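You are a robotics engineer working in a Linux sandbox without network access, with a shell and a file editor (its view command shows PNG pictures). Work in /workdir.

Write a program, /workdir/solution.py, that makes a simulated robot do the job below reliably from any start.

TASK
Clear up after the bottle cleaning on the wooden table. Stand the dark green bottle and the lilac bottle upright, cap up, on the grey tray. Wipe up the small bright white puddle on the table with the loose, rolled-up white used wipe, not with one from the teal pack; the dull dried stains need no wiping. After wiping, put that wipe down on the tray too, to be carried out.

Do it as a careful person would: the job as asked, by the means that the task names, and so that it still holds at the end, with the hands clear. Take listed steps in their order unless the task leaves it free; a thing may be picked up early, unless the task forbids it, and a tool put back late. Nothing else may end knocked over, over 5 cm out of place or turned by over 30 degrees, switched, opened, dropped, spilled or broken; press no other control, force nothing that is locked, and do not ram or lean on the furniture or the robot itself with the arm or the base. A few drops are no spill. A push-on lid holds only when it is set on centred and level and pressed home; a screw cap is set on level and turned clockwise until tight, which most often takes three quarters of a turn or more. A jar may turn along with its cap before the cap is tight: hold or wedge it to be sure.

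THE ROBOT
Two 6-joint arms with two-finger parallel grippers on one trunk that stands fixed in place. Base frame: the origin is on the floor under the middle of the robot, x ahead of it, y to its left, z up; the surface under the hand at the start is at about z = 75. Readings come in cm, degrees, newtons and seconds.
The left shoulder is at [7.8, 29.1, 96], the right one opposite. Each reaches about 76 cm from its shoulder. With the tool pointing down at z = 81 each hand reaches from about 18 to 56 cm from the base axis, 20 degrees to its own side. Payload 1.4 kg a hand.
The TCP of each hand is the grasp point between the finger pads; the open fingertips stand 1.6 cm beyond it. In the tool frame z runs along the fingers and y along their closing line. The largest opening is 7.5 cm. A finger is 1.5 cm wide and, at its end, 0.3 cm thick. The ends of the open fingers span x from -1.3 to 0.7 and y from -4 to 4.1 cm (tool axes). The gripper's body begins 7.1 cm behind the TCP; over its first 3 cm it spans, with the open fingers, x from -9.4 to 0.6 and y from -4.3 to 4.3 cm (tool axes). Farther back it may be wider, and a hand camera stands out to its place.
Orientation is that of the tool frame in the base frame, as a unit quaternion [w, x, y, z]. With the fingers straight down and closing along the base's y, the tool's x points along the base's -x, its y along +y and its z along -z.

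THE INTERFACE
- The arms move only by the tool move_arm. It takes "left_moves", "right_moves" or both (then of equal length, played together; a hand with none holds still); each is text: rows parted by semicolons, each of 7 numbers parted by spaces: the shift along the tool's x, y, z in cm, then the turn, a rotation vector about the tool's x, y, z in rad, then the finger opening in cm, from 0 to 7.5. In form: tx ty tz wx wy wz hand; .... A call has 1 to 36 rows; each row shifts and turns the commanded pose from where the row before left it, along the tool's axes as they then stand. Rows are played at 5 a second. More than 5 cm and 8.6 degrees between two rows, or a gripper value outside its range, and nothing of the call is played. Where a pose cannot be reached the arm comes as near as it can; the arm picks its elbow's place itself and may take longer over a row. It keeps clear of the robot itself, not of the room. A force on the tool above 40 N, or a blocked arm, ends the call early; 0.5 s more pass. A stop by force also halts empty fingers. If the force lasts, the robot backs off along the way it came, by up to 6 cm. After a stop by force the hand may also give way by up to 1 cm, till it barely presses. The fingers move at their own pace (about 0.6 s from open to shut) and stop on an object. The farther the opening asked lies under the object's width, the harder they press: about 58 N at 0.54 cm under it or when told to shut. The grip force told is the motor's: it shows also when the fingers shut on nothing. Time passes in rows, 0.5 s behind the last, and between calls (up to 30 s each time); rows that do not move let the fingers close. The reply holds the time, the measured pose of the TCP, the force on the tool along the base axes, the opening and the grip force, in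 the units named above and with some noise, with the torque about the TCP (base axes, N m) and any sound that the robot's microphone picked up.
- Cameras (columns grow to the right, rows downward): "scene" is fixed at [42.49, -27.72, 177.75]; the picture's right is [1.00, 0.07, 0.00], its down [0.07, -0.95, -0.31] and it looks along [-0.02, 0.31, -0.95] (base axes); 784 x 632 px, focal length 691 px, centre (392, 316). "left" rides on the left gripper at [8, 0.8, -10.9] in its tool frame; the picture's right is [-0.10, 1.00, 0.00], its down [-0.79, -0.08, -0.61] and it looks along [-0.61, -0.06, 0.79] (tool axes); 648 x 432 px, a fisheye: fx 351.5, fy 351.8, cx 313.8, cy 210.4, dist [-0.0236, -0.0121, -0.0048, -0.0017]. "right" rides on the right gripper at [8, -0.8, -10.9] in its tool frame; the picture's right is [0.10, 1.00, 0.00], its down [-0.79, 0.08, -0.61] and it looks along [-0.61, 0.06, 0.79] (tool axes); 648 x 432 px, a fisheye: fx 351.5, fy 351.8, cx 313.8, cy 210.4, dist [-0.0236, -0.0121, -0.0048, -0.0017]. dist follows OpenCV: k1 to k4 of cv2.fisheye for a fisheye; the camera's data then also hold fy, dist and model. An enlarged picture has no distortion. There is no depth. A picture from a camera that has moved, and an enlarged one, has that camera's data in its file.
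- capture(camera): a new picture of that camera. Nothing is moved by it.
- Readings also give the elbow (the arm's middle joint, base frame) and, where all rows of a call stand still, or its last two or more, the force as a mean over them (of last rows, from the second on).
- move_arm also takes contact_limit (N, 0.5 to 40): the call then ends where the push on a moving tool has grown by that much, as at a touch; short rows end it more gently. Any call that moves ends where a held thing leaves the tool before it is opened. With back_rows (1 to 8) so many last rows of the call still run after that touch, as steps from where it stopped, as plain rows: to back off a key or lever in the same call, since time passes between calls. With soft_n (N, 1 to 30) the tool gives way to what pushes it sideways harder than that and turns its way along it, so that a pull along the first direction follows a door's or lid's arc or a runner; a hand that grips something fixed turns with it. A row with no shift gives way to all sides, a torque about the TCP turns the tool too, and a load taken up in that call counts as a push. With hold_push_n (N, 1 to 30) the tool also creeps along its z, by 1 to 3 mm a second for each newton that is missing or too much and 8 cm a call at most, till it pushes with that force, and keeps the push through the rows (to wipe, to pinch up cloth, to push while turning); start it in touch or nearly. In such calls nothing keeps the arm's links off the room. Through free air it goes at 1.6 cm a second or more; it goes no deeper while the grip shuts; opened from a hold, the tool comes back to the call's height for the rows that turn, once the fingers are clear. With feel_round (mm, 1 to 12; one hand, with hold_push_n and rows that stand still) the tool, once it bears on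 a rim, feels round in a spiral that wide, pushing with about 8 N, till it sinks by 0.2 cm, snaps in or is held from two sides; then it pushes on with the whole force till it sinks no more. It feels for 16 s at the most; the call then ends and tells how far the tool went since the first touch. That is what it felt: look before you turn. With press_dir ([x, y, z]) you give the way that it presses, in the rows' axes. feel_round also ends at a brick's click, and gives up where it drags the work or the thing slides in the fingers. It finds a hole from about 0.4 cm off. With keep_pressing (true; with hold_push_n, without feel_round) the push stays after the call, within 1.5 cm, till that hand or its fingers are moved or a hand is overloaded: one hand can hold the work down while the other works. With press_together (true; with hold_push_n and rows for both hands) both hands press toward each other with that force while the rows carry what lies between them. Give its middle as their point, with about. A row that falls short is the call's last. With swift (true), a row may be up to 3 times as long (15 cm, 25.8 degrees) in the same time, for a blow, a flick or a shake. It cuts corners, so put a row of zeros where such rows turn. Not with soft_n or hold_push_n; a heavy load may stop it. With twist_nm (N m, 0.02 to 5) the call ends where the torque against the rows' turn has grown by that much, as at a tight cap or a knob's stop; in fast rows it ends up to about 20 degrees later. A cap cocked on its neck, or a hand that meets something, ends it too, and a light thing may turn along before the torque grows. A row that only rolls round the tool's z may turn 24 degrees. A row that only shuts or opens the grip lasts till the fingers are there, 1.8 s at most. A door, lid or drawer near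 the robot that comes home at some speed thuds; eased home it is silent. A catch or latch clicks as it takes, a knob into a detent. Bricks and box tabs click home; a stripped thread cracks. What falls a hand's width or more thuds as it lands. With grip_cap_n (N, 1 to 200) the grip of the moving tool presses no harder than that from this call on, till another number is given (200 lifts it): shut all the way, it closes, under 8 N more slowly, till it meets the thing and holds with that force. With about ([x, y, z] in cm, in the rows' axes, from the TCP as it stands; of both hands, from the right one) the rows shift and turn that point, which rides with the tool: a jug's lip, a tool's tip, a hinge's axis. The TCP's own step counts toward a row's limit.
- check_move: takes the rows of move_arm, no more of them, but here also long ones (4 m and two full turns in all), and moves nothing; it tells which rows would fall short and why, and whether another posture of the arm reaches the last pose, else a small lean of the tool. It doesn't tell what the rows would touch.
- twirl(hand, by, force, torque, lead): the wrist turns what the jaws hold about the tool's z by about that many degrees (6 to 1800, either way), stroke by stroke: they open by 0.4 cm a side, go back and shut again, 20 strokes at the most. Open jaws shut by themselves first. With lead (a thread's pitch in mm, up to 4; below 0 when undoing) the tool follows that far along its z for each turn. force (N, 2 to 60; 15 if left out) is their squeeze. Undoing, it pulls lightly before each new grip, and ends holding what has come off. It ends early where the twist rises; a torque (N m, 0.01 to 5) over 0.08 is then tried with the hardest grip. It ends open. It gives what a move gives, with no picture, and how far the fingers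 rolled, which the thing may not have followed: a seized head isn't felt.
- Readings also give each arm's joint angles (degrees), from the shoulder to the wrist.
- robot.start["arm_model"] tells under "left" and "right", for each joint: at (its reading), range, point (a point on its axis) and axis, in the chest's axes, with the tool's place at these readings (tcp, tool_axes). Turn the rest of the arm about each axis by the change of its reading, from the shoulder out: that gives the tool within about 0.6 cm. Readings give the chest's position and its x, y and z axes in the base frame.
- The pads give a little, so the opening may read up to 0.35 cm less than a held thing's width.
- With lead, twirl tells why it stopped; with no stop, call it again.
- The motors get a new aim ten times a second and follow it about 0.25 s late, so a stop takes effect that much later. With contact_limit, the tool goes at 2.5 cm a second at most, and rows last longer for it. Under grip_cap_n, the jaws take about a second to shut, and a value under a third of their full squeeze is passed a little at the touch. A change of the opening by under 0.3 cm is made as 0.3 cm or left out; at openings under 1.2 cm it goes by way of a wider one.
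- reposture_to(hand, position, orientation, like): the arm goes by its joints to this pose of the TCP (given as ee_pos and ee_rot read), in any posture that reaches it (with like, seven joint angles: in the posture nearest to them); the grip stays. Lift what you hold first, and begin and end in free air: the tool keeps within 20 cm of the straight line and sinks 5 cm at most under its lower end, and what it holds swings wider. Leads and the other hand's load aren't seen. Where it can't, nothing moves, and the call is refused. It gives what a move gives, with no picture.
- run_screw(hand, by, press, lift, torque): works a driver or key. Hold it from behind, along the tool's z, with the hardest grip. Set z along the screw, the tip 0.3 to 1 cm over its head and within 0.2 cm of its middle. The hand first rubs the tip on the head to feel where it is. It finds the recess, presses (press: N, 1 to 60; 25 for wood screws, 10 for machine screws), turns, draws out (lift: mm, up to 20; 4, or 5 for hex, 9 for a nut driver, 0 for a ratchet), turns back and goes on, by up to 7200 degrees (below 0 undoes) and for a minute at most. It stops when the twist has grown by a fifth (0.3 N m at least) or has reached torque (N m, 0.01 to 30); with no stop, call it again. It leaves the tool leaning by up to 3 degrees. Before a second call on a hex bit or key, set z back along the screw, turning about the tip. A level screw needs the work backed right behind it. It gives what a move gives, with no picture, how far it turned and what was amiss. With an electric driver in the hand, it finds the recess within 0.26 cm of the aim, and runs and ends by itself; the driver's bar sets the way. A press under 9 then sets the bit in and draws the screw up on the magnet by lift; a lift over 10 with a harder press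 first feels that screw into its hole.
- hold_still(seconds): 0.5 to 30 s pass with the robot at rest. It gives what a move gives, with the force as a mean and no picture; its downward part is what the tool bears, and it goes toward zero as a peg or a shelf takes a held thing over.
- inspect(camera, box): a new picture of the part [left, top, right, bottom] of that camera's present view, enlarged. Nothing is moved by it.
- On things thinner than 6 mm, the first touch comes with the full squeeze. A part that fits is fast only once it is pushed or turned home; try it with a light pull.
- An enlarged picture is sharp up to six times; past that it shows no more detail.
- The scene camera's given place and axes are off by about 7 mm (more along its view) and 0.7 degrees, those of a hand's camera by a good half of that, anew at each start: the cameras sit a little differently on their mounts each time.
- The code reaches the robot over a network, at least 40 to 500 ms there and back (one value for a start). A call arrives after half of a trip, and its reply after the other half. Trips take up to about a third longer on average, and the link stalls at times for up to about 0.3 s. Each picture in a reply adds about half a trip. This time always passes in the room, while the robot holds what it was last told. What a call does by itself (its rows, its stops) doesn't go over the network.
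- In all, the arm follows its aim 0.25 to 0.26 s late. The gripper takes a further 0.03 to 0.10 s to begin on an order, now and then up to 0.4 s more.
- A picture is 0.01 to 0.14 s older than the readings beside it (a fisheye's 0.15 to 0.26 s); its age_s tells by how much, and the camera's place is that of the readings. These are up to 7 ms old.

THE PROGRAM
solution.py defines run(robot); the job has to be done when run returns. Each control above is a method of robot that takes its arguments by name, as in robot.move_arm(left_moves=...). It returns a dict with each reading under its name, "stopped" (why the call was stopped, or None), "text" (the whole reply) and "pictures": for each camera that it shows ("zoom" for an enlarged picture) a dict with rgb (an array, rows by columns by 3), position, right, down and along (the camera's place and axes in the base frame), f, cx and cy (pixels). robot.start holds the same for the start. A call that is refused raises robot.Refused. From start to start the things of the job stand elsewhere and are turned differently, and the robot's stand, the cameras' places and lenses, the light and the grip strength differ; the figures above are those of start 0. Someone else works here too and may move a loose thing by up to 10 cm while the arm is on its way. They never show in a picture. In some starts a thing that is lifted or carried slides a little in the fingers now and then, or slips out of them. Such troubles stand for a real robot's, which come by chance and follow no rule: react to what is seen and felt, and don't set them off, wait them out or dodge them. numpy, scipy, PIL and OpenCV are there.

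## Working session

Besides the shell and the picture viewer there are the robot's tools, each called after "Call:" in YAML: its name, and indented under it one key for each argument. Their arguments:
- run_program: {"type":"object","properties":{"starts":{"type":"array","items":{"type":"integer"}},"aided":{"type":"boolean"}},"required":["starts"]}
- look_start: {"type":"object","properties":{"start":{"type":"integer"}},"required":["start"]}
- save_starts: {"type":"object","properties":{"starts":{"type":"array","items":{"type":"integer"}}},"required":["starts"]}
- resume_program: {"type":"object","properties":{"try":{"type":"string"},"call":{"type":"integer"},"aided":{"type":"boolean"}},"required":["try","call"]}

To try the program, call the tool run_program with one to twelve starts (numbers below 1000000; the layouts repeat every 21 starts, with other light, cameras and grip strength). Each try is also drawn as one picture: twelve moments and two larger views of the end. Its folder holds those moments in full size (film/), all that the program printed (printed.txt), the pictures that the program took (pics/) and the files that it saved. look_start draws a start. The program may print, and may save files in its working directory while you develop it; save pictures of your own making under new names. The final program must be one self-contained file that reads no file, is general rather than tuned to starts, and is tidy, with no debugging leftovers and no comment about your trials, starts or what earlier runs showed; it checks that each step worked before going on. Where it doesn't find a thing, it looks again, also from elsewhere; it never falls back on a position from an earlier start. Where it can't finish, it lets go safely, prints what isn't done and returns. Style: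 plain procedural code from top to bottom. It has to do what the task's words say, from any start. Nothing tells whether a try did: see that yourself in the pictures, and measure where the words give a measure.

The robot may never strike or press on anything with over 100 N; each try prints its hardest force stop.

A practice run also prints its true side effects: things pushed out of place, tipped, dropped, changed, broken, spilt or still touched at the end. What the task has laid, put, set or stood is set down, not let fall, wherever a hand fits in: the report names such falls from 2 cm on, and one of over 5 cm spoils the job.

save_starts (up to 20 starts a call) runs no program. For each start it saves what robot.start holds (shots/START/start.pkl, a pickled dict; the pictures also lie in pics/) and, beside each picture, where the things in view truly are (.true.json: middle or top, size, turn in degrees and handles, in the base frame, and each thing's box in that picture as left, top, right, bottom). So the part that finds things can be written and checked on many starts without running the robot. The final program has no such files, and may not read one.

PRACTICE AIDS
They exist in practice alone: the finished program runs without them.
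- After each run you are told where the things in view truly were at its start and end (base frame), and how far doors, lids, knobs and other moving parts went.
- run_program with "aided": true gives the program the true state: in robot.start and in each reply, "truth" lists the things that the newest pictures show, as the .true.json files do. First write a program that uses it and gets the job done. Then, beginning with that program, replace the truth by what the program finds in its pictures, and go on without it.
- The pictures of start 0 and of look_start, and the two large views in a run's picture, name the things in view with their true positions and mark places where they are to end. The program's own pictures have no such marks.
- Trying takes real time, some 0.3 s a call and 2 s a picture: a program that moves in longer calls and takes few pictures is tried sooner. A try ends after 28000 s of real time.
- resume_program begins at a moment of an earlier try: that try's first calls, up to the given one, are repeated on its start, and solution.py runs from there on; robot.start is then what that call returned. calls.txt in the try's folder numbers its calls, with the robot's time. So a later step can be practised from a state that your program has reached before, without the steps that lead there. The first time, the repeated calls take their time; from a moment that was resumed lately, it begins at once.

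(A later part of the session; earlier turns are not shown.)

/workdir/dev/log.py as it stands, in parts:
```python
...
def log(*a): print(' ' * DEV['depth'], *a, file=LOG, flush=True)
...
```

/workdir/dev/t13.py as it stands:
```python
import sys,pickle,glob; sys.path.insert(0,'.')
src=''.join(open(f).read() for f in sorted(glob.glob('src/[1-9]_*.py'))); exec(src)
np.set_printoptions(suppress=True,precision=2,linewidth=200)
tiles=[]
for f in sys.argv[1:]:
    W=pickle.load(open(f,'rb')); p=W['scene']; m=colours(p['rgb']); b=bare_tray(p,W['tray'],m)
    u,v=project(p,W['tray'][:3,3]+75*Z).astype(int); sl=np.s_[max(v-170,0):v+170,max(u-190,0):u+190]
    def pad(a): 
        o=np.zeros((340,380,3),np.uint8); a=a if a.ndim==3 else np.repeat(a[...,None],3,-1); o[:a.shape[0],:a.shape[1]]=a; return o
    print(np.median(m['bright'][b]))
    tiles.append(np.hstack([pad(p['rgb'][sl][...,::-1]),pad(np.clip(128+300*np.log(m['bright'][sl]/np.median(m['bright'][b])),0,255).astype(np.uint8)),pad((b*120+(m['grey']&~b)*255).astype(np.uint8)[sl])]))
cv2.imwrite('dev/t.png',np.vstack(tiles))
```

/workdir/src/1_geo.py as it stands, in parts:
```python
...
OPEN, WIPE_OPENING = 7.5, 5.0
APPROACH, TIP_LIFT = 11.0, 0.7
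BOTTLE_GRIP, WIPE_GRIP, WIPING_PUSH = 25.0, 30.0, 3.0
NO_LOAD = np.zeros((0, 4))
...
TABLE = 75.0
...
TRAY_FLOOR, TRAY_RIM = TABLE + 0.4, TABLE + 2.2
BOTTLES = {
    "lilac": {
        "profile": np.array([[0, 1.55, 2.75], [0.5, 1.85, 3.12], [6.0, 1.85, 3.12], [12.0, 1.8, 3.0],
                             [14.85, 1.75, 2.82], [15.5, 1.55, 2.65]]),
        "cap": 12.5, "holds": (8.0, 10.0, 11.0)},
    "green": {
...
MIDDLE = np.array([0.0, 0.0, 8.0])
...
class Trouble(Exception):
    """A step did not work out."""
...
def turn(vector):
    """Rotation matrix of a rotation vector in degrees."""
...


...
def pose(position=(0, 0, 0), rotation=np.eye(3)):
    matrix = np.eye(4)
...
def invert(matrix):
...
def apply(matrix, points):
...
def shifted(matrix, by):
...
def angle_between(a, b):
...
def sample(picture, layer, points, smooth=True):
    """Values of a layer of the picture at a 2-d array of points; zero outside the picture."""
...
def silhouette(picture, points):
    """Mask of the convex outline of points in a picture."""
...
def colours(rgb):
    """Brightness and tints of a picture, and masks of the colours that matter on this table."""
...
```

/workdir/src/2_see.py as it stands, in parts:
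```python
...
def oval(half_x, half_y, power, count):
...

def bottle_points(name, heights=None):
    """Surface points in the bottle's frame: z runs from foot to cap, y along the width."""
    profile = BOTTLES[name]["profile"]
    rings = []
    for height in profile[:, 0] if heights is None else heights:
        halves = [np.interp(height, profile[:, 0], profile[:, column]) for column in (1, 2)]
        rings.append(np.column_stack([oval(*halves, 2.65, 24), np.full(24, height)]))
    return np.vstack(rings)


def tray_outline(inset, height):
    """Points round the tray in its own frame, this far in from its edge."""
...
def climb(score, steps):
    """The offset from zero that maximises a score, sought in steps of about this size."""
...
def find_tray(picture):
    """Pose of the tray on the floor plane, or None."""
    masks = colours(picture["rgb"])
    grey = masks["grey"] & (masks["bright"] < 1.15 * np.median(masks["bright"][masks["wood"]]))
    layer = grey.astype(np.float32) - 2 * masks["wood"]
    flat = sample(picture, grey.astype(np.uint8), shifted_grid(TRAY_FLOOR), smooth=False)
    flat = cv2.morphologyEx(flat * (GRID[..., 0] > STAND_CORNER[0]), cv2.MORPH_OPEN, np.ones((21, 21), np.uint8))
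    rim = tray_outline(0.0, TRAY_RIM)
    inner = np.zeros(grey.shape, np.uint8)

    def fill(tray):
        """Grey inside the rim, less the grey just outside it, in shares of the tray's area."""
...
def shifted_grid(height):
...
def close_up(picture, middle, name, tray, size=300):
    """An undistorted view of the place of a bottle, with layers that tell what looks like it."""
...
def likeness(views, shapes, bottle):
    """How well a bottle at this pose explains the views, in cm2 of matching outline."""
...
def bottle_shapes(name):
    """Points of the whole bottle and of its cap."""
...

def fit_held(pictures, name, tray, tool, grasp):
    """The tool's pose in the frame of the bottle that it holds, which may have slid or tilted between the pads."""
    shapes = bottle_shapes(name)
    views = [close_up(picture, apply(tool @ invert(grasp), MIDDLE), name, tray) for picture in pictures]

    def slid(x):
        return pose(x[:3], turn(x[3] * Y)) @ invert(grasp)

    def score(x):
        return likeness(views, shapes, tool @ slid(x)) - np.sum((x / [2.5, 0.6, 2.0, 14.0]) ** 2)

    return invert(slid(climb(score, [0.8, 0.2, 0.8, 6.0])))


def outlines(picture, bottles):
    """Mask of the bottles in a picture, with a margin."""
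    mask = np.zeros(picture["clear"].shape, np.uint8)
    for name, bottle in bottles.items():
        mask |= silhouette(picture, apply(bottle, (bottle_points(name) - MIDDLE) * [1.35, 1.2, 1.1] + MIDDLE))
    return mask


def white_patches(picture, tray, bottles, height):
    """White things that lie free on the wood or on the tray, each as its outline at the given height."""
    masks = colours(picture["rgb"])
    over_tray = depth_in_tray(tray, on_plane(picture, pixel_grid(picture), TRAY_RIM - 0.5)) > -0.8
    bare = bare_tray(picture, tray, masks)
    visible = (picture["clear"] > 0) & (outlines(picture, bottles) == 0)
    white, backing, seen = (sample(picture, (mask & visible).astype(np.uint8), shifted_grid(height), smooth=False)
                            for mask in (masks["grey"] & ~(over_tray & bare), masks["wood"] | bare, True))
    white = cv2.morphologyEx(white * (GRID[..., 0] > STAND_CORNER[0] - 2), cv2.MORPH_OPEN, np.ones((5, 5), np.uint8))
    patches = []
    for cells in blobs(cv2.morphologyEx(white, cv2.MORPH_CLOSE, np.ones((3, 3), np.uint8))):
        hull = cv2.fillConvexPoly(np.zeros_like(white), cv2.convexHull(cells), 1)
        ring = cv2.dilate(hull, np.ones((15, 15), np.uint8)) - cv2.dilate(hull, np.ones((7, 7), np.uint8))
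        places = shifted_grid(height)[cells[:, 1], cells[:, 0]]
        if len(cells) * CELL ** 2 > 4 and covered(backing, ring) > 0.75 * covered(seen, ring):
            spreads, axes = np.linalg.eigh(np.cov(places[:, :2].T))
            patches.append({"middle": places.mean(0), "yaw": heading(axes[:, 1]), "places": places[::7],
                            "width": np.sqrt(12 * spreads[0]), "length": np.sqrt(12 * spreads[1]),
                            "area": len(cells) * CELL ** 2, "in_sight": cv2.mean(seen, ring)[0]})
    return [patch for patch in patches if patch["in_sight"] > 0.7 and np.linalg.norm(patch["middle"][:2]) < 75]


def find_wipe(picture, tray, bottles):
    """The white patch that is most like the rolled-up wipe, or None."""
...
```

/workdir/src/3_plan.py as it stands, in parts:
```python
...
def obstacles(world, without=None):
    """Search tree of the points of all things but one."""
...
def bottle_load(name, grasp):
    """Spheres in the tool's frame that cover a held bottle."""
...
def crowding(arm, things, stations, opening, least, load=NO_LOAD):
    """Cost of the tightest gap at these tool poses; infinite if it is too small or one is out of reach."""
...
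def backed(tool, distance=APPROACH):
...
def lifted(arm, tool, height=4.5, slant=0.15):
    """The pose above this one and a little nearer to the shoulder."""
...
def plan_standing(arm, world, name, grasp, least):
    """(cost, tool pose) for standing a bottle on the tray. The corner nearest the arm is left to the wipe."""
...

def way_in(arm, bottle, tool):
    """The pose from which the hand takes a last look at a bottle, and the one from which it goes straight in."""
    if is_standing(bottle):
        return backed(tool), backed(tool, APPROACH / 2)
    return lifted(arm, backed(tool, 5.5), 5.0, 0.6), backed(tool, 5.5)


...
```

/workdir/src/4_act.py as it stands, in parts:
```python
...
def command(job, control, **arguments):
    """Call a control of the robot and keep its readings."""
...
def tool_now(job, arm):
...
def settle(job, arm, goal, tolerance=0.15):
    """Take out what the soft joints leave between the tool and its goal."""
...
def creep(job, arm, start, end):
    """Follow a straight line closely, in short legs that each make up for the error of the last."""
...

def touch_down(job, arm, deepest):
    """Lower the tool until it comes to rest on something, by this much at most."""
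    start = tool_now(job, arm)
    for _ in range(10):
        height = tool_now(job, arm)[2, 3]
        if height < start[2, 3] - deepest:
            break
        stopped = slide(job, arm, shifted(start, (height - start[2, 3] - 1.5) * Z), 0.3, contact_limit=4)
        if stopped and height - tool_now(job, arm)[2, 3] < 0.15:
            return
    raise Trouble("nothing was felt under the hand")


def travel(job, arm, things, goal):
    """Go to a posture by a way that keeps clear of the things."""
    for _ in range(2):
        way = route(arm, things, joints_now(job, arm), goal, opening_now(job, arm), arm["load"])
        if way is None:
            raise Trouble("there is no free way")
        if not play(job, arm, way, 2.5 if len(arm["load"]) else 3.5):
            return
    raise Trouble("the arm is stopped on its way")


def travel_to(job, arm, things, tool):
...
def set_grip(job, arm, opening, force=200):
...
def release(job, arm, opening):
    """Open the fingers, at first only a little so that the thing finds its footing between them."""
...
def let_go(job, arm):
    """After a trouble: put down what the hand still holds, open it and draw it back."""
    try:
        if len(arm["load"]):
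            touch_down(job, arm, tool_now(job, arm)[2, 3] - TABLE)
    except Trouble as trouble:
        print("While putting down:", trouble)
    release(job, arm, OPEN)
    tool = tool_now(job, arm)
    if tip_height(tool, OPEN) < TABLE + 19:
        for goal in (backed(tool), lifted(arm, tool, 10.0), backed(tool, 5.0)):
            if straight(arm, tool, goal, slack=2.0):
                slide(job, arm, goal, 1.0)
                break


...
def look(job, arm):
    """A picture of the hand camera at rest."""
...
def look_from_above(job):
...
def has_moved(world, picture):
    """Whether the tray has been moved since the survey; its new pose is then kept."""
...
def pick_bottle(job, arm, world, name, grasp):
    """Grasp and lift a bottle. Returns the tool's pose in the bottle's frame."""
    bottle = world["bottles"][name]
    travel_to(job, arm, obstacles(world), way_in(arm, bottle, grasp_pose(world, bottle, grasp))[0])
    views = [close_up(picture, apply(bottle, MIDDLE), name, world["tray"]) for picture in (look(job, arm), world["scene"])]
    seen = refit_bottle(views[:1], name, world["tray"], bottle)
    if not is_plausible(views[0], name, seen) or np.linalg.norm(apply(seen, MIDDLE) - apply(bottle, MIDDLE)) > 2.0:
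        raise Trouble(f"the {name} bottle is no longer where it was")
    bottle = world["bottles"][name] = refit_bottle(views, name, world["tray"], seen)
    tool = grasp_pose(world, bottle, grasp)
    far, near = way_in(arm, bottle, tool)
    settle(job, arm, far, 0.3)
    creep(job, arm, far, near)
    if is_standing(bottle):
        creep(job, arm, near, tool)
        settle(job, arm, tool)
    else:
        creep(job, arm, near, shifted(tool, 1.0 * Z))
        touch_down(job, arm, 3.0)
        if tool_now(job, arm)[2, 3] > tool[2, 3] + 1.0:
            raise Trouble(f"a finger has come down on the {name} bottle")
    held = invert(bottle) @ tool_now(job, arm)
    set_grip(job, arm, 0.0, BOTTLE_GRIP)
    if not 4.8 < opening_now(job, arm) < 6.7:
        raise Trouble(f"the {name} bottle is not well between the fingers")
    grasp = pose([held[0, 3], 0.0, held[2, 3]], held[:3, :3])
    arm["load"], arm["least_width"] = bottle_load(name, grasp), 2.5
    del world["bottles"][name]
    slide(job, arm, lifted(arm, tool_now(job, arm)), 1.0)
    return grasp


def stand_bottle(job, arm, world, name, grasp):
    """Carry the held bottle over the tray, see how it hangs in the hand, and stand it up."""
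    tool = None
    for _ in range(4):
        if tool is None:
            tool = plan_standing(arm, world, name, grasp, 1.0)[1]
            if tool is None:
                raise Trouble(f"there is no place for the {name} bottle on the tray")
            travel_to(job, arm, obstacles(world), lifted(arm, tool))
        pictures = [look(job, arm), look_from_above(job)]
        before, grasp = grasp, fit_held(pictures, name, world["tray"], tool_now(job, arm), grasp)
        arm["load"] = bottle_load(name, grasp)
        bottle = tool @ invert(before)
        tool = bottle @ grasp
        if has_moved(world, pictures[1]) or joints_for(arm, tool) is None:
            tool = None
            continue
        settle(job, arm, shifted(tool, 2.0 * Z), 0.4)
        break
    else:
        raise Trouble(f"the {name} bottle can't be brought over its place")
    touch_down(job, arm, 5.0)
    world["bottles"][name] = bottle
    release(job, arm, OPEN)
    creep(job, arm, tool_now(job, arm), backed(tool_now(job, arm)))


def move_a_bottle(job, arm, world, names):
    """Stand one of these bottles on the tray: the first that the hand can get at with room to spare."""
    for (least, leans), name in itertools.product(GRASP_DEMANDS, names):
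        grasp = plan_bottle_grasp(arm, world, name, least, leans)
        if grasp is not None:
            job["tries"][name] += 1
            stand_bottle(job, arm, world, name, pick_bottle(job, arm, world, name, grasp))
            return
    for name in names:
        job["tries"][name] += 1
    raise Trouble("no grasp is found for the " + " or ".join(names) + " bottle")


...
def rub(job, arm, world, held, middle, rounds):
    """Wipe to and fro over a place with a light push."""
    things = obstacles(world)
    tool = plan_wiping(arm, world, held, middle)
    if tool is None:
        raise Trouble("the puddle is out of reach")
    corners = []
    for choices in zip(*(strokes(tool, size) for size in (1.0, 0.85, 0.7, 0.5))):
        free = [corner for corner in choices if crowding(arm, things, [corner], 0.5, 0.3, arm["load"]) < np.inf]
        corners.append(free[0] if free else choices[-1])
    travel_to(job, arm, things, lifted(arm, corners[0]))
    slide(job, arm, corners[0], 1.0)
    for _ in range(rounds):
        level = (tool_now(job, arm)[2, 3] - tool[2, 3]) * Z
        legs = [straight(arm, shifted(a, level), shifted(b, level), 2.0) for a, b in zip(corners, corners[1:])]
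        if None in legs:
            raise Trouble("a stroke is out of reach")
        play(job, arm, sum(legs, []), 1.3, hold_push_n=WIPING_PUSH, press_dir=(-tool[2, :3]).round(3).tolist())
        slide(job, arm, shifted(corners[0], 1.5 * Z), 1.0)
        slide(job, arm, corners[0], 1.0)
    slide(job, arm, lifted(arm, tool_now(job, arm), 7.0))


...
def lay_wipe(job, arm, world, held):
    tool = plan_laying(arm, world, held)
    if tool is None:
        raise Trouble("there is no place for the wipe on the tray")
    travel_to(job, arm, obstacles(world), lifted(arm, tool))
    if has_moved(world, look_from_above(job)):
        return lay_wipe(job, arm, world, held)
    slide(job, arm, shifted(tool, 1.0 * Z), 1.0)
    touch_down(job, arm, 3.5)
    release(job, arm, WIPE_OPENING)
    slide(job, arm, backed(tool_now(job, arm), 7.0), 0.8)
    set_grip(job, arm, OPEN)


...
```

View /workdir/dev/t.png

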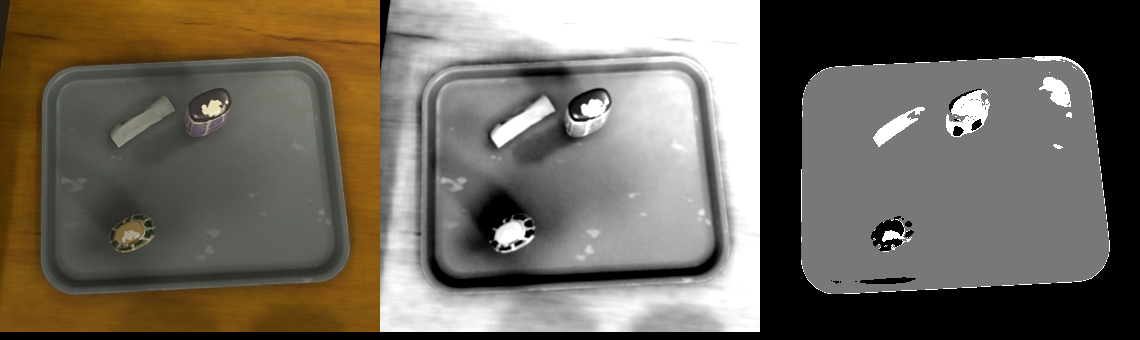

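```bash
cd /workdir && python3 - <<'EOF'
s=open('src/2_see.py').read()
i=s.index('def fit_held'); j=s.index('def outlines')
s=s[:i]+'''def markings(picture):
    """The fine light and dark pattern of a picture."""
    shade = np.log(picture["rgb"].astype(np.float32).sum(-1) + 30)
    return np.tanh(6 * (cv2.GaussianBlur(shade, (0, 0), 2.0) - cv2.GaussianBlur(shade, (0, 0), 7.0)))


def skin(name):
    """Points of a bottle's side in rows and columns, and the outward direction at each."""
    heights = np.arange(0.4, BOTTLES[name]["profile"][-1, 0] - 0.3, 0.2)
    points = bottle_points(name, heights, 96).reshape(len(heights), 96, 3)
    normals = np.cross(np.roll(points, -1, 1) - np.roll(points, 1, 1), Z)
    return points, normals / np.linalg.norm(normals, axis=-1, keepdims=True)


def unwrap(picture, pattern, surface, bottle):
    """A picture's pattern on the side of a bottle at this pose, and where the side is in sight."""
    points = apply(bottle, surface[0])
    sight = picture["pose"][:3, 3] - points
    facing = (sight * (surface[1] @ bottle[:3, :3].T)).sum(-1) > 0.45 * np.linalg.norm(sight, axis=-1)
    return sample(picture, pattern, points), facing * sample(picture, picture["clear"], points, smooth=False)


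def fit_held(pictures, name, tray, tool, grasp, label):
    """The tool's pose in the frame of the bottle that it holds, which may have slid or tilted between the pads.

    The hand camera's picture, which comes first, is matched with the label as it was unwrapped at the grasp.
    """
    shapes, surface, pattern = bottle_shapes(name), skin(name), markings(pictures[0])
    views = [close_up(picture, apply(tool @ invert(grasp), MIDDLE), name, tray) for picture in pictures]

    def slid(x):
        return pose(x[:3], turn(x[3] * Y)) @ invert(grasp)

    def score(x):
        seen, in_sight = unwrap(pictures[0], pattern, surface, tool @ slid(x))
        both = (in_sight * label[1]) > 0
        now, then = seen[both], label[0][both]
        match = now @ then / np.sqrt((now @ now + 20) * (then @ then + 20))
        outline = likeness(views, shapes, tool @ slid(x))
        return 40 * match + 0.5 * outline - np.sum((x / [3.5, 0.5, 3.5, 20.0]) ** 2)

    axis = grasp[2, :3]
    guesses = [np.array([*(turn(tilt * Y) @ axis * slide), tilt])
               for slide in np.arange(-6, 2.1, 0.4) for tilt in range(-24, 25, 8)]
    fits = [guess + climb(lambda x: score(guess + x), [0.4, 0.1, 0.4, 4.0])
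            for guess in [np.zeros(4)] + sorted(guesses, key=score)[-2:]]
    return invert(slid(max(fits, key=score)))


'''+s[j:]
s=s.replace('def bottle_points(name, heights=None):','def bottle_points(name, heights=None, count=24):').replace('oval(*halves, 2.65, 24), np.full(24, height)','oval(*halves, 2.65, count), np.full(count, height)')
i=s.index('''    masks = colours(picture["rgb"])
    over_tray'''); j=s.index('    white = cv2.morphologyEx(white *')
s=s[:i]+'''    masks, level = colours(picture["rgb"]), shifted_grid(height)
    visible = picture["clear"] * (1 - outlines(picture, bottles))
    over_tray = silhouette(picture, apply(tray, np.vstack([tray_outline(-0.8, TRAY_RIM), tray_outline(1.0, TABLE)])))
    seen, grey, wood, over_tray = (sample(picture, visible * mask, level, smooth=False).astype(np.uint8)
                                   for mask in (1, masks["grey"], masks["wood"], over_tray))
    bright = sample(picture, masks["bright"], level)
    usual = np.median(bright[over_tray > 0]) if over_tray.any() else 0
    shading = cv2.medianBlur(np.where(over_tray, bright, usual).astype(np.uint8), 45)
    white = grey * ((over_tray == 0) | (bright > 1.24 * shading))
    backing = wood | over_tray * (1 - white)
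'''+s[j:]
s=s.replace('places = shifted_grid(height)[cells[:, 1], cells[:, 0]]','places = level[cells[:, 1], cells[:, 0]]')
s=s.replace('sample(picture, visible * mask, level, smooth=False).astype(np.uint8)','sample(picture, visible * np.uint8(mask), level, smooth=False)')
open('src/2_see.py','w').write(s)

s=open('src/4_act.py').read()
i=s.index('def touch_down'); j=s.index('def travel(')
s=s[:i]+'''def touch_down(job, arm, lowest):
    """Lower the tool until it rests on something, at most to the given height. Tells whether it rests."""
    rows = ";".join([f"0 0 0 0 0 0 {arm['grip']:.2f}"] * 4)
    stalls = 0
    for _ in range(40):
        before = tool_now(job, arm)
        if before[2, 3] < lowest:
            break
        command(job, "move_arm", **{arm["hand"] + "_moves": rows}, hold_push_n=2, press_dir=downward(before))
        stalls = stalls + 1 if before[2, 3] - tool_now(job, arm)[2, 3] < 0.2 else 0
        if stalls == 2:
            slide(job, arm, shifted(tool_now(job, arm), 0.4 * Z))
            break
    return stalls == 2


def downward(tool):
    return (-tool[2, :3]).round(3).tolist()


'''+s[j:]
s=s.replace("touch_down(job, arm, tool_now(job, arm)[2, 3] - TABLE)","touch_down(job, arm, TABLE)")
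s=s.replace("press_dir=(-tool[2, :3]).round(3).tolist()","press_dir=downward(tool)")
s=s.replace('''        touch_down(job, arm, 3.0)
        if tool_now(job, arm)[2, 3] > tool[2, 3] + 1.0:''','''        touch_down(job, arm, tool[2, 3] - 1.2)
        if tool_now(job, arm)[2, 3] > tool[2, 3] + 1.0:''')
s=s.replace("set_grip(job, arm, 0.0, BOTTLE_GRIP)","set_grip(job, arm, 0.0)")
s=s.replace('''    held = invert(bottle) @ tool_now(job, arm)
    set_grip(job, arm, 0.0)
''','''    set_grip(job, arm, 0.0)
''')
s=s.replace('''    grasp = pose([held[0, 3], 0.0, held[2, 3]], held[:3, :3])
''','''    picture = look(job, arm)
    grasp = squared(invert(bottle) @ tool_now(job, arm))
    label = unwrap(picture, markings(picture), skin(name), tool_now(job, arm) @ invert(grasp))
''')
s=s.replace('''    return grasp


def stand_bottle''','''    return grasp, label


def stand_bottle''')
s=s.replace('''"""Grasp and lift a bottle. Returns the tool's pose in the bottle's frame."""''','''"""Grasp and lift a bottle. Returns the tool's pose in the bottle's frame, and the look of its label."""''')
i=s.index('def stand_bottle'); j=s.index('def move_a_bottle')
s=s[:i]+'''def stand_bottle(job, arm, world, name, grasp, label):
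    """Carry the held bottle to the tray and let go of it once it is seen to stand upright there."""
    place = None
    for _ in range(7):
        if place is None:
            tool = plan_standing(arm, world, name, grasp, 1.0)[1]
            if tool is None:
                raise Trouble(f"there is no place for the {name} bottle on the tray")
            place, resting_there = tool @ invert(grasp), False
            travel_to(job, arm, obstacles(world), lifted(arm, tool))
        pictures = [look(job, arm), look_from_above(job)]
        grasp = fit_held(pictures, name, world["tray"], tool_now(job, arm), grasp, label)
        arm["load"] = bottle_load(name, grasp)
        bottle, tool = tool_now(job, arm) @ invert(grasp), place @ grasp
        if resting_there and angle_between(bottle[:3, 2], Z) < 4.5 and bottle[2, 3] < TRAY_FLOOR + 1.2:
            world["bottles"][name] = bottle
            release(job, arm, OPEN)
            creep(job, arm, tool_now(job, arm), backed(tool_now(job, arm)))
            return
        if bottle[2, 3] < TRAY_FLOOR + 2:
            slide(job, arm, lifted(arm, tool_now(job, arm), 3.0), 1.0)
        if has_moved(world, pictures[1]) or crowding(arm, obstacles(world), [tool], OPEN, 0.3) == np.inf:
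            place = None
            continue
        slide(job, arm, shifted(tool, 2.0 * Z), 1.0)
        settle(job, arm, shifted(tool, 1.8 * Z), 0.4)
        touch_down(job, arm, tool[2, 3] - 0.8)
        resting_there = True
    raise Trouble(f"the {name} bottle can't be stood upright")


'''+s[j:]
s=s.replace("stand_bottle(job, arm, world, name, pick_bottle(job, arm, world, name, grasp))","stand_bottle(job, arm, world, name, *pick_bottle(job, arm, world, name, grasp))")
s=s.replace('''    touch_down(job, arm, 3.0)
    settle(job, arm, shifted(tool_now(job, arm), TIP_LIFT * Z))''','''    touch_down(job, arm, tool[2, 3] - 2.0)
    settle(job, arm, shifted(tool_now(job, arm), (TIP_LIFT - 0.1) * Z))''')
s=s.replace("touch_down(job, arm, 3.5)","touch_down(job, arm, tool[2, 3] - 2.0)")
open('src/4_act.py','w').write(s)

s=open('src/3_plan.py').read()
s=s.replace('''def way_in(''','''def squared(grasp):
    """A grasp after the closing fingers have centred the bottle and laid its axis between their faces."""
    closing = grasp[:3, 1] * [1, 1, 0]
    closing /= np.linalg.norm(closing)
    return pose(grasp[:3, 3] - (grasp[:3, 3] @ closing) * closing,
                turn(np.degrees(np.cross(grasp[:3, 1], closing))) @ grasp[:3, :3])


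def way_in(''')
open('src/3_plan.py','w').write(s)
g=open('src/1_geo.py').read()
g=g.replace('BOTTLE_GRIP, WIPE_GRIP, WIPING_PUSH = 25.0, 30.0, 3.0','WIPE_GRIP, WIPING_PUSH = 30.0, 3.0')
open('src/1_geo.py','w').write(g)
EOF
cat >> dev/t13.py <<'EOF'
print({k:v for k,v in (find_wipe(p,W['tray'],W['bottles']) or {}).items() if k!='places'})
EOF
python3 dev/t13.py $(ls runs/008_start0/*world.pkl | tail -1); dev/build.sh; python3 dev/t8.py 0 4 5 9 13 16 | cut -c55-; dev/build.sh dev/log.py
```

```text
83.91806
{'middle': array([ 36.99, -11.54,  76.2 ]), 'yaw': np.float64(-141.48620144146176), 'width': np.float64(2.3200994326828317), 'length': np.float64(9.660771317079975), 'area': 22.560000000000006, 'in_sight': 0.9987113402061856}
1 | wipe [31.  19.3] 10.0x2.6 | pud NONE 1.2s
1 | wipe [31.2 20.9] 10.7x2.6 | pud [34.8 10.8] 4.8x3.7 d-14 1.2s
 | wipe [31.  14.2] 10.2x2.6 | pud [35.2  4.3] 4.2x2.9 d-14 1.3s
 | wipe [30.6 21.3] 10.4x2.9 | pud [34.5 11.3] 4.6x3.7 d-15 1.0s
| wipe [31.2 22.9] 10.8x2.6 | pud [34.7 12.7] 4.7x3.8 d-9 1.3s
2.5] 10.1x2.5 | pud [38.8 29.3] 5.5x3.4 d-19 1.0s
```

Call:
run_program:
  starts: [0,1,2,3]
  aided: true

```text
start 0: the program ran to its end; ended at 322 s after 193 calls; force stops 0; side effects: none; picture: runs/013_start0/film.png
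truly, at the start (base frame, cm): dark green bottle middle [57.3, 14.1, 77.0], turned 166.0 degrees; tray top [45.1, -17.4, 75.4], turned -174.0 degrees; lilac bottle middle [48.8, 26.8, 82.3], turned 83.0 degrees; used wet wipe middle [32.0, 20.2, 75.9], its own corners [[27.1, 21.9, 76.6], [28.8, 20.8, 76.5], [29.5, 22.0, 75.1], [27.2, 23.1, 75.4]], 11% lying open; lilac bottle's flip lid middle [48.8, 26.8, 89.9], turned to -0.0 degrees (shut 0.0, open 150.0); bottle tray middle [45.1, -17.4, 76.1], turned -174.0 degrees; dark green bottle's flip lid middle [59.4, 22.1, 77.0], turned to -0.0 degrees (shut 0.0, open 150.0)
truly, at the end (base frame, cm): dark green bottle middle [38.0, -27.2, 83.4], turned 33.0 degrees; tray top [45.1, -17.4, 75.4], turned -173.0 degrees; lilac bottle middle [47.9, -11.5, 82.7], turned 37.0 degrees; used wet wipe middle [37.3, -11.5, 76.3], its own corners [[41.7, -9.0, 76.9], [39.8, -9.5, 76.4], [39.1, -9.3, 75.4], [41.5, -9.6, 75.4]], 15% lying open; dark green bottle's flip lid middle [38.0, -27.2, 91.6], turned to -0.0 degrees (shut 0.0, open 150.0); lilac bottle's flip lid middle [47.9, -11.6, 90.3], turned to -0.0 degrees (shut 0.0, open 150.0); bottle tray middle [45.1, -17.4, 76.1], turned -173.0 degrees; small trash bin middle [53.0, -50.0, 83.1], turned -60.0 degrees
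truly, parts that move: lilac bottle's flip lid turns from 0 (shut) to 150 (open) degrees: -0 at the start, -0 to -0 on the way, -0 at the end; dark green bottle's flip lid turns from 0 (shut) to 150 (open) degrees: -0 at the start, -0 to -0 on the way, -0 at the end; dark red bottle's flip lid turns from 0 (shut) to 150 (open) degrees: -0 at the start, -0 to -0 on the way, -0 at the end; white bottle's flip lid turns from 0 (shut) to 150 (open) degrees: -0 at the start, -0 to -0 on the way, -0 at the end
Trouble: the hand is held back

start 1: the program ran to its end; ended at 738 s after 351 calls; force stops 0; side effects: none; picture: runs/013_start1/film.png
truly, at the start (base frame, cm): dark green bottle middle [57.3, 19.1, 77.0], turned 166.0 degrees; tray top [42.3, -8.3, 75.4], turned 177.0 degrees; lilac bottle middle [41.8, 27.7, 82.3], turned 165.0 degrees; used wet wipe middle [32.0, 25.2, 75.9], its own corners [[27.1, 26.9, 76.6], [28.8, 25.8, 76.5], [29.5, 27.0, 75.1], [27.2, 28.1, 75.4]], 11% lying open; lilac bottle's flip lid middle [41.8, 27.7, 89.9], turned to -0.0 degrees (shut 0.0, open 150.0); bottle tray middle [42.3, -8.3, 76.1], turned 177.0 degrees; dark green bottle's flip lid middle [59.4, 27.1, 77.0], turned to -0.0 degrees (shut 0.0, open 150.0); dark red bottle's flip lid middle [68.6, 42.5, 91.2], turned to -0.0 degrees (shut 0.0, open 150.0)
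truly, at the end (base frame, cm): dark green bottle middle [54.2, -15.1, 83.4], turned 60.0 degrees; tray top [42.3, -8.3, 75.4], turned 177.0 degrees; lilac bottle middle [41.8, 27.7, 82.3], turned 165.0 degrees; used wet wipe middle [34.1, -4.8, 76.0], its own corners [[30.4, -1.3, 76.2], [32.0, -2.6, 76.0], [29.1, -5.5, 76.6], [29.6, -2.3, 75.8]], 23% lying open; lilac bottle's flip lid middle [41.8, 27.7, 89.9], turned to -0.0 degrees (shut 0.0, open 150.0); dark green bottle's flip lid middle [54.2, -15.1, 91.6], turned to -0.0 degrees (shut 0.0, open 150.0); bottle tray middle [42.3, -8.3, 76.1], turned 177.0 degrees; small trash bin middle [53.0, -45.0, 83.1], turned -60.0 degrees
truly, parts that move: lilac bottle's flip lid turns from 0 (shut) to 150 (open) degrees: -0 at the start, -0 to -0 on the way, -0 at the end; dark green bottle's flip lid turns from 0 (shut) to 150 (open) degrees: -0 at the start, -0 to -0 on the way, -0 at the end; dark red bottle's flip lid turns from 0 (shut) to 150 (open) degrees: -0 at the start, -0 to -0 on the way, -0 at the end; white bottle's flip lid turns from 0 (shut) to 150 (open) degrees: -0 at the start, -0 to -0 on the way, -0 at the end; beige bottle's flip lid turns from 0 (shut) to 150 (open) degrees: -0 at the start, -0 to -0 on the way, -0 at the end
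Trouble: the lilac bottle is no longer where it was
Trouble: the lilac bottle is no longer where it was
Trouble: the lilac bottle is no longer where it was
Trouble: the lilac bottle is no longer where it was
Trouble: the lilac bottle is no longer where it was
Trouble: the lilac bottle is no longer where it was
Trouble: the wipe is not found
Trouble: the wipe is not found
Trouble: the wipe is not found
Trouble: the wipe is not found
Trouble: the wipe is not found

start 2: the program ran to its end; ended at 360 s after 210 calls; force stops 0; side effects: none; picture: runs/013_start2/film.png
truly, at the start (base frame, cm): dark green bottle middle [57.3, 14.1, 77.0], turned 166.0 degrees; tray top [40.0, -20.0, 75.4], turned 0.0 degrees; lilac bottle middle [45.5, 31.6, 82.3], turned 177.0 degrees; used wet wipe middle [32.0, 20.2, 75.9], its own corners [[27.1, 21.9, 76.6], [28.8, 20.8, 76.5], [29.5, 22.0, 75.1], [27.2, 23.1, 75.4]], 11% lying open; lilac bottle's flip lid middle [45.5, 31.6, 89.9], turned to -0.0 degrees (shut 0.0, open 150.0); bottle tray middle [40.0, -20.0, 76.1], turned 0.0 degrees; dark green bottle's flip lid middle [59.4, 22.1, 77.0], turned to -0.0 degrees (shut 0.0, open 150.0); dark red bottle's flip lid middle [68.6, 37.5, 91.2], turned to -0.0 degrees (shut 0.0, open 150.0); dark red bottle middle [68.6, 37.5, 83.0], turned -14.0 degrees
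truly, at the end (base frame, cm): dark green bottle middle [32.1, -29.3, 83.4], turned 19.0 degrees; tray top [40.0, -20.0, 75.4], turned 0.0 degrees; lilac bottle middle [43.1, -14.6, 82.7], turned 21.0 degrees; used wet wipe middle [35.4, -15.6, 76.1], its own corners [[39.4, -13.1, 76.5], [37.5, -13.7, 75.9], [36.3, -11.6, 77.1], [38.5, -11.4, 76.0]], 20% lying open; dark green bottle's flip lid middle [32.1, -29.3, 91.6], turned to -0.0 degrees (shut 0.0, open 150.0); lilac bottle's flip lid middle [43.1, -14.6, 90.3], turned to -0.0 degrees (shut 0.0, open 150.0); bottle tray middle [40.0, -20.0, 76.1], turned 0.0 degrees; small trash bin middle [53.0, -50.0, 83.1], turned -60.0 degrees
truly, parts that move: lilac bottle's flip lid turns from 0 (shut) to 150 (open) degrees: -0 at the start, -0 to -0 on the way, -0 at the end; dark green bottle's flip lid turns from 0 (shut) to 150 (open) degrees: -0 at the start, -0 to -0 on the way, -0 at the end; dark red bottle's flip lid turns from 0 (shut) to 150 (open) degrees: -0 at the start, -0 to -0 on the way, -0 at the end; white bottle's flip lid turns from 0 (shut) to 150 (open) degrees: -0 at the start, -0 to -0 on the way, -0 at the end
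Trouble: the hand is held back

start 3: the program ran to its end; ended at 425 s after 256 calls; force stops 0; side effects: none; picture: runs/013_start3/film.png
truly, at the start (base frame, cm): dark green bottle middle [57.3, 24.1, 77.0], turned 166.0 degrees; tray top [41.9, -7.1, 75.4], turned 166.0 degrees; lilac bottle middle [47.8, 39.8, 82.3], turned -69.0 degrees; used wet wipe middle [32.0, 30.2, 75.9], its own corners [[27.1, 31.9, 76.6], [28.8, 30.8, 76.5], [29.5, 32.0, 75.1], [27.2, 33.1, 75.4]], 11% lying open; lilac bottle's flip lid middle [47.8, 39.8, 89.9], turned to -0.0 degrees (shut 0.0, open 150.0); bottle tray middle [41.9, -7.1, 76.1], turned 166.0 degrees; dark green bottle's flip lid middle [59.4, 32.1, 77.0], turned to -0.0 degrees (shut 0.0, open 150.0); dark red bottle's flip lid middle [68.6, 47.5, 91.2], turned to -0.0 degrees (shut 0.0, open 150.0)
truly, at the end (base frame, cm): dark green bottle middle [35.9, -11.7, 83.4], turned 31.0 degrees; tray top [41.9, -7.1, 75.4], turned 166.0 degrees; lilac bottle middle [49.6, -3.5, 82.7], turned -134.0 degrees; used wet wipe middle [34.6, -1.1, 76.4], its own corners [[30.5, -4.3, 76.6], [32.4, -3.4, 76.6], [34.3, -5.1, 75.4], [29.4, -3.3, 75.5]], 15% lying open; dark green bottle's flip lid middle [35.9, -11.7, 91.6], turned to -0.0 degrees (shut 0.0, open 150.0); lilac bottle's flip lid middle [49.6, -3.5, 90.3], turned to -0.0 degrees (shut 0.0, open 150.0); bottle tray middle [41.9, -7.1, 76.1], turned 166.0 degrees; small trash bin middle [53.0, -40.0, 83.1], turned -60.0 degrees
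truly, parts that move: lilac bottle's flip lid turns from 0 (shut) to 150 (open) degrees: -0 at the start, -0 to -0 on the way, -0 at the end; dark green bottle's flip lid turns from 0 (shut) to 150 (open) degrees: -0 at the start, -0 to -0 on the way, -0 at the end; dark red bottle's flip lid turns from 0 (shut) to 150 (open) degrees: -0 at the start, -0 to -0 on the way, -0 at the end; white bottle's flip lid turns from 0 (shut) to 150 (open) degrees: -0 at the start, -0 to -0 on the way, -0 at the end
Trouble: the wipe is not found
Trouble: the wipe is not found
```

```bash
cd /workdir && ls && wc -l src/* dev/log.py && ls runs | tail -20
```

```text
dev
log.txt
pics
runs
shots
solution.py
src
start0
  420 src/1_geo.py
  336 src/2_see.py
  287 src/3_plan.py
  437 src/4_act.py
   57 dev/log.py
 1537 total
003_start0
004_start0
005_start1
005_start12
005_start13
005_start7
006_start0
007_start0
008_start0
009_start0
010_start0
011_start0
012_start0
013_start0
013_start1
013_start2
013_start3
```

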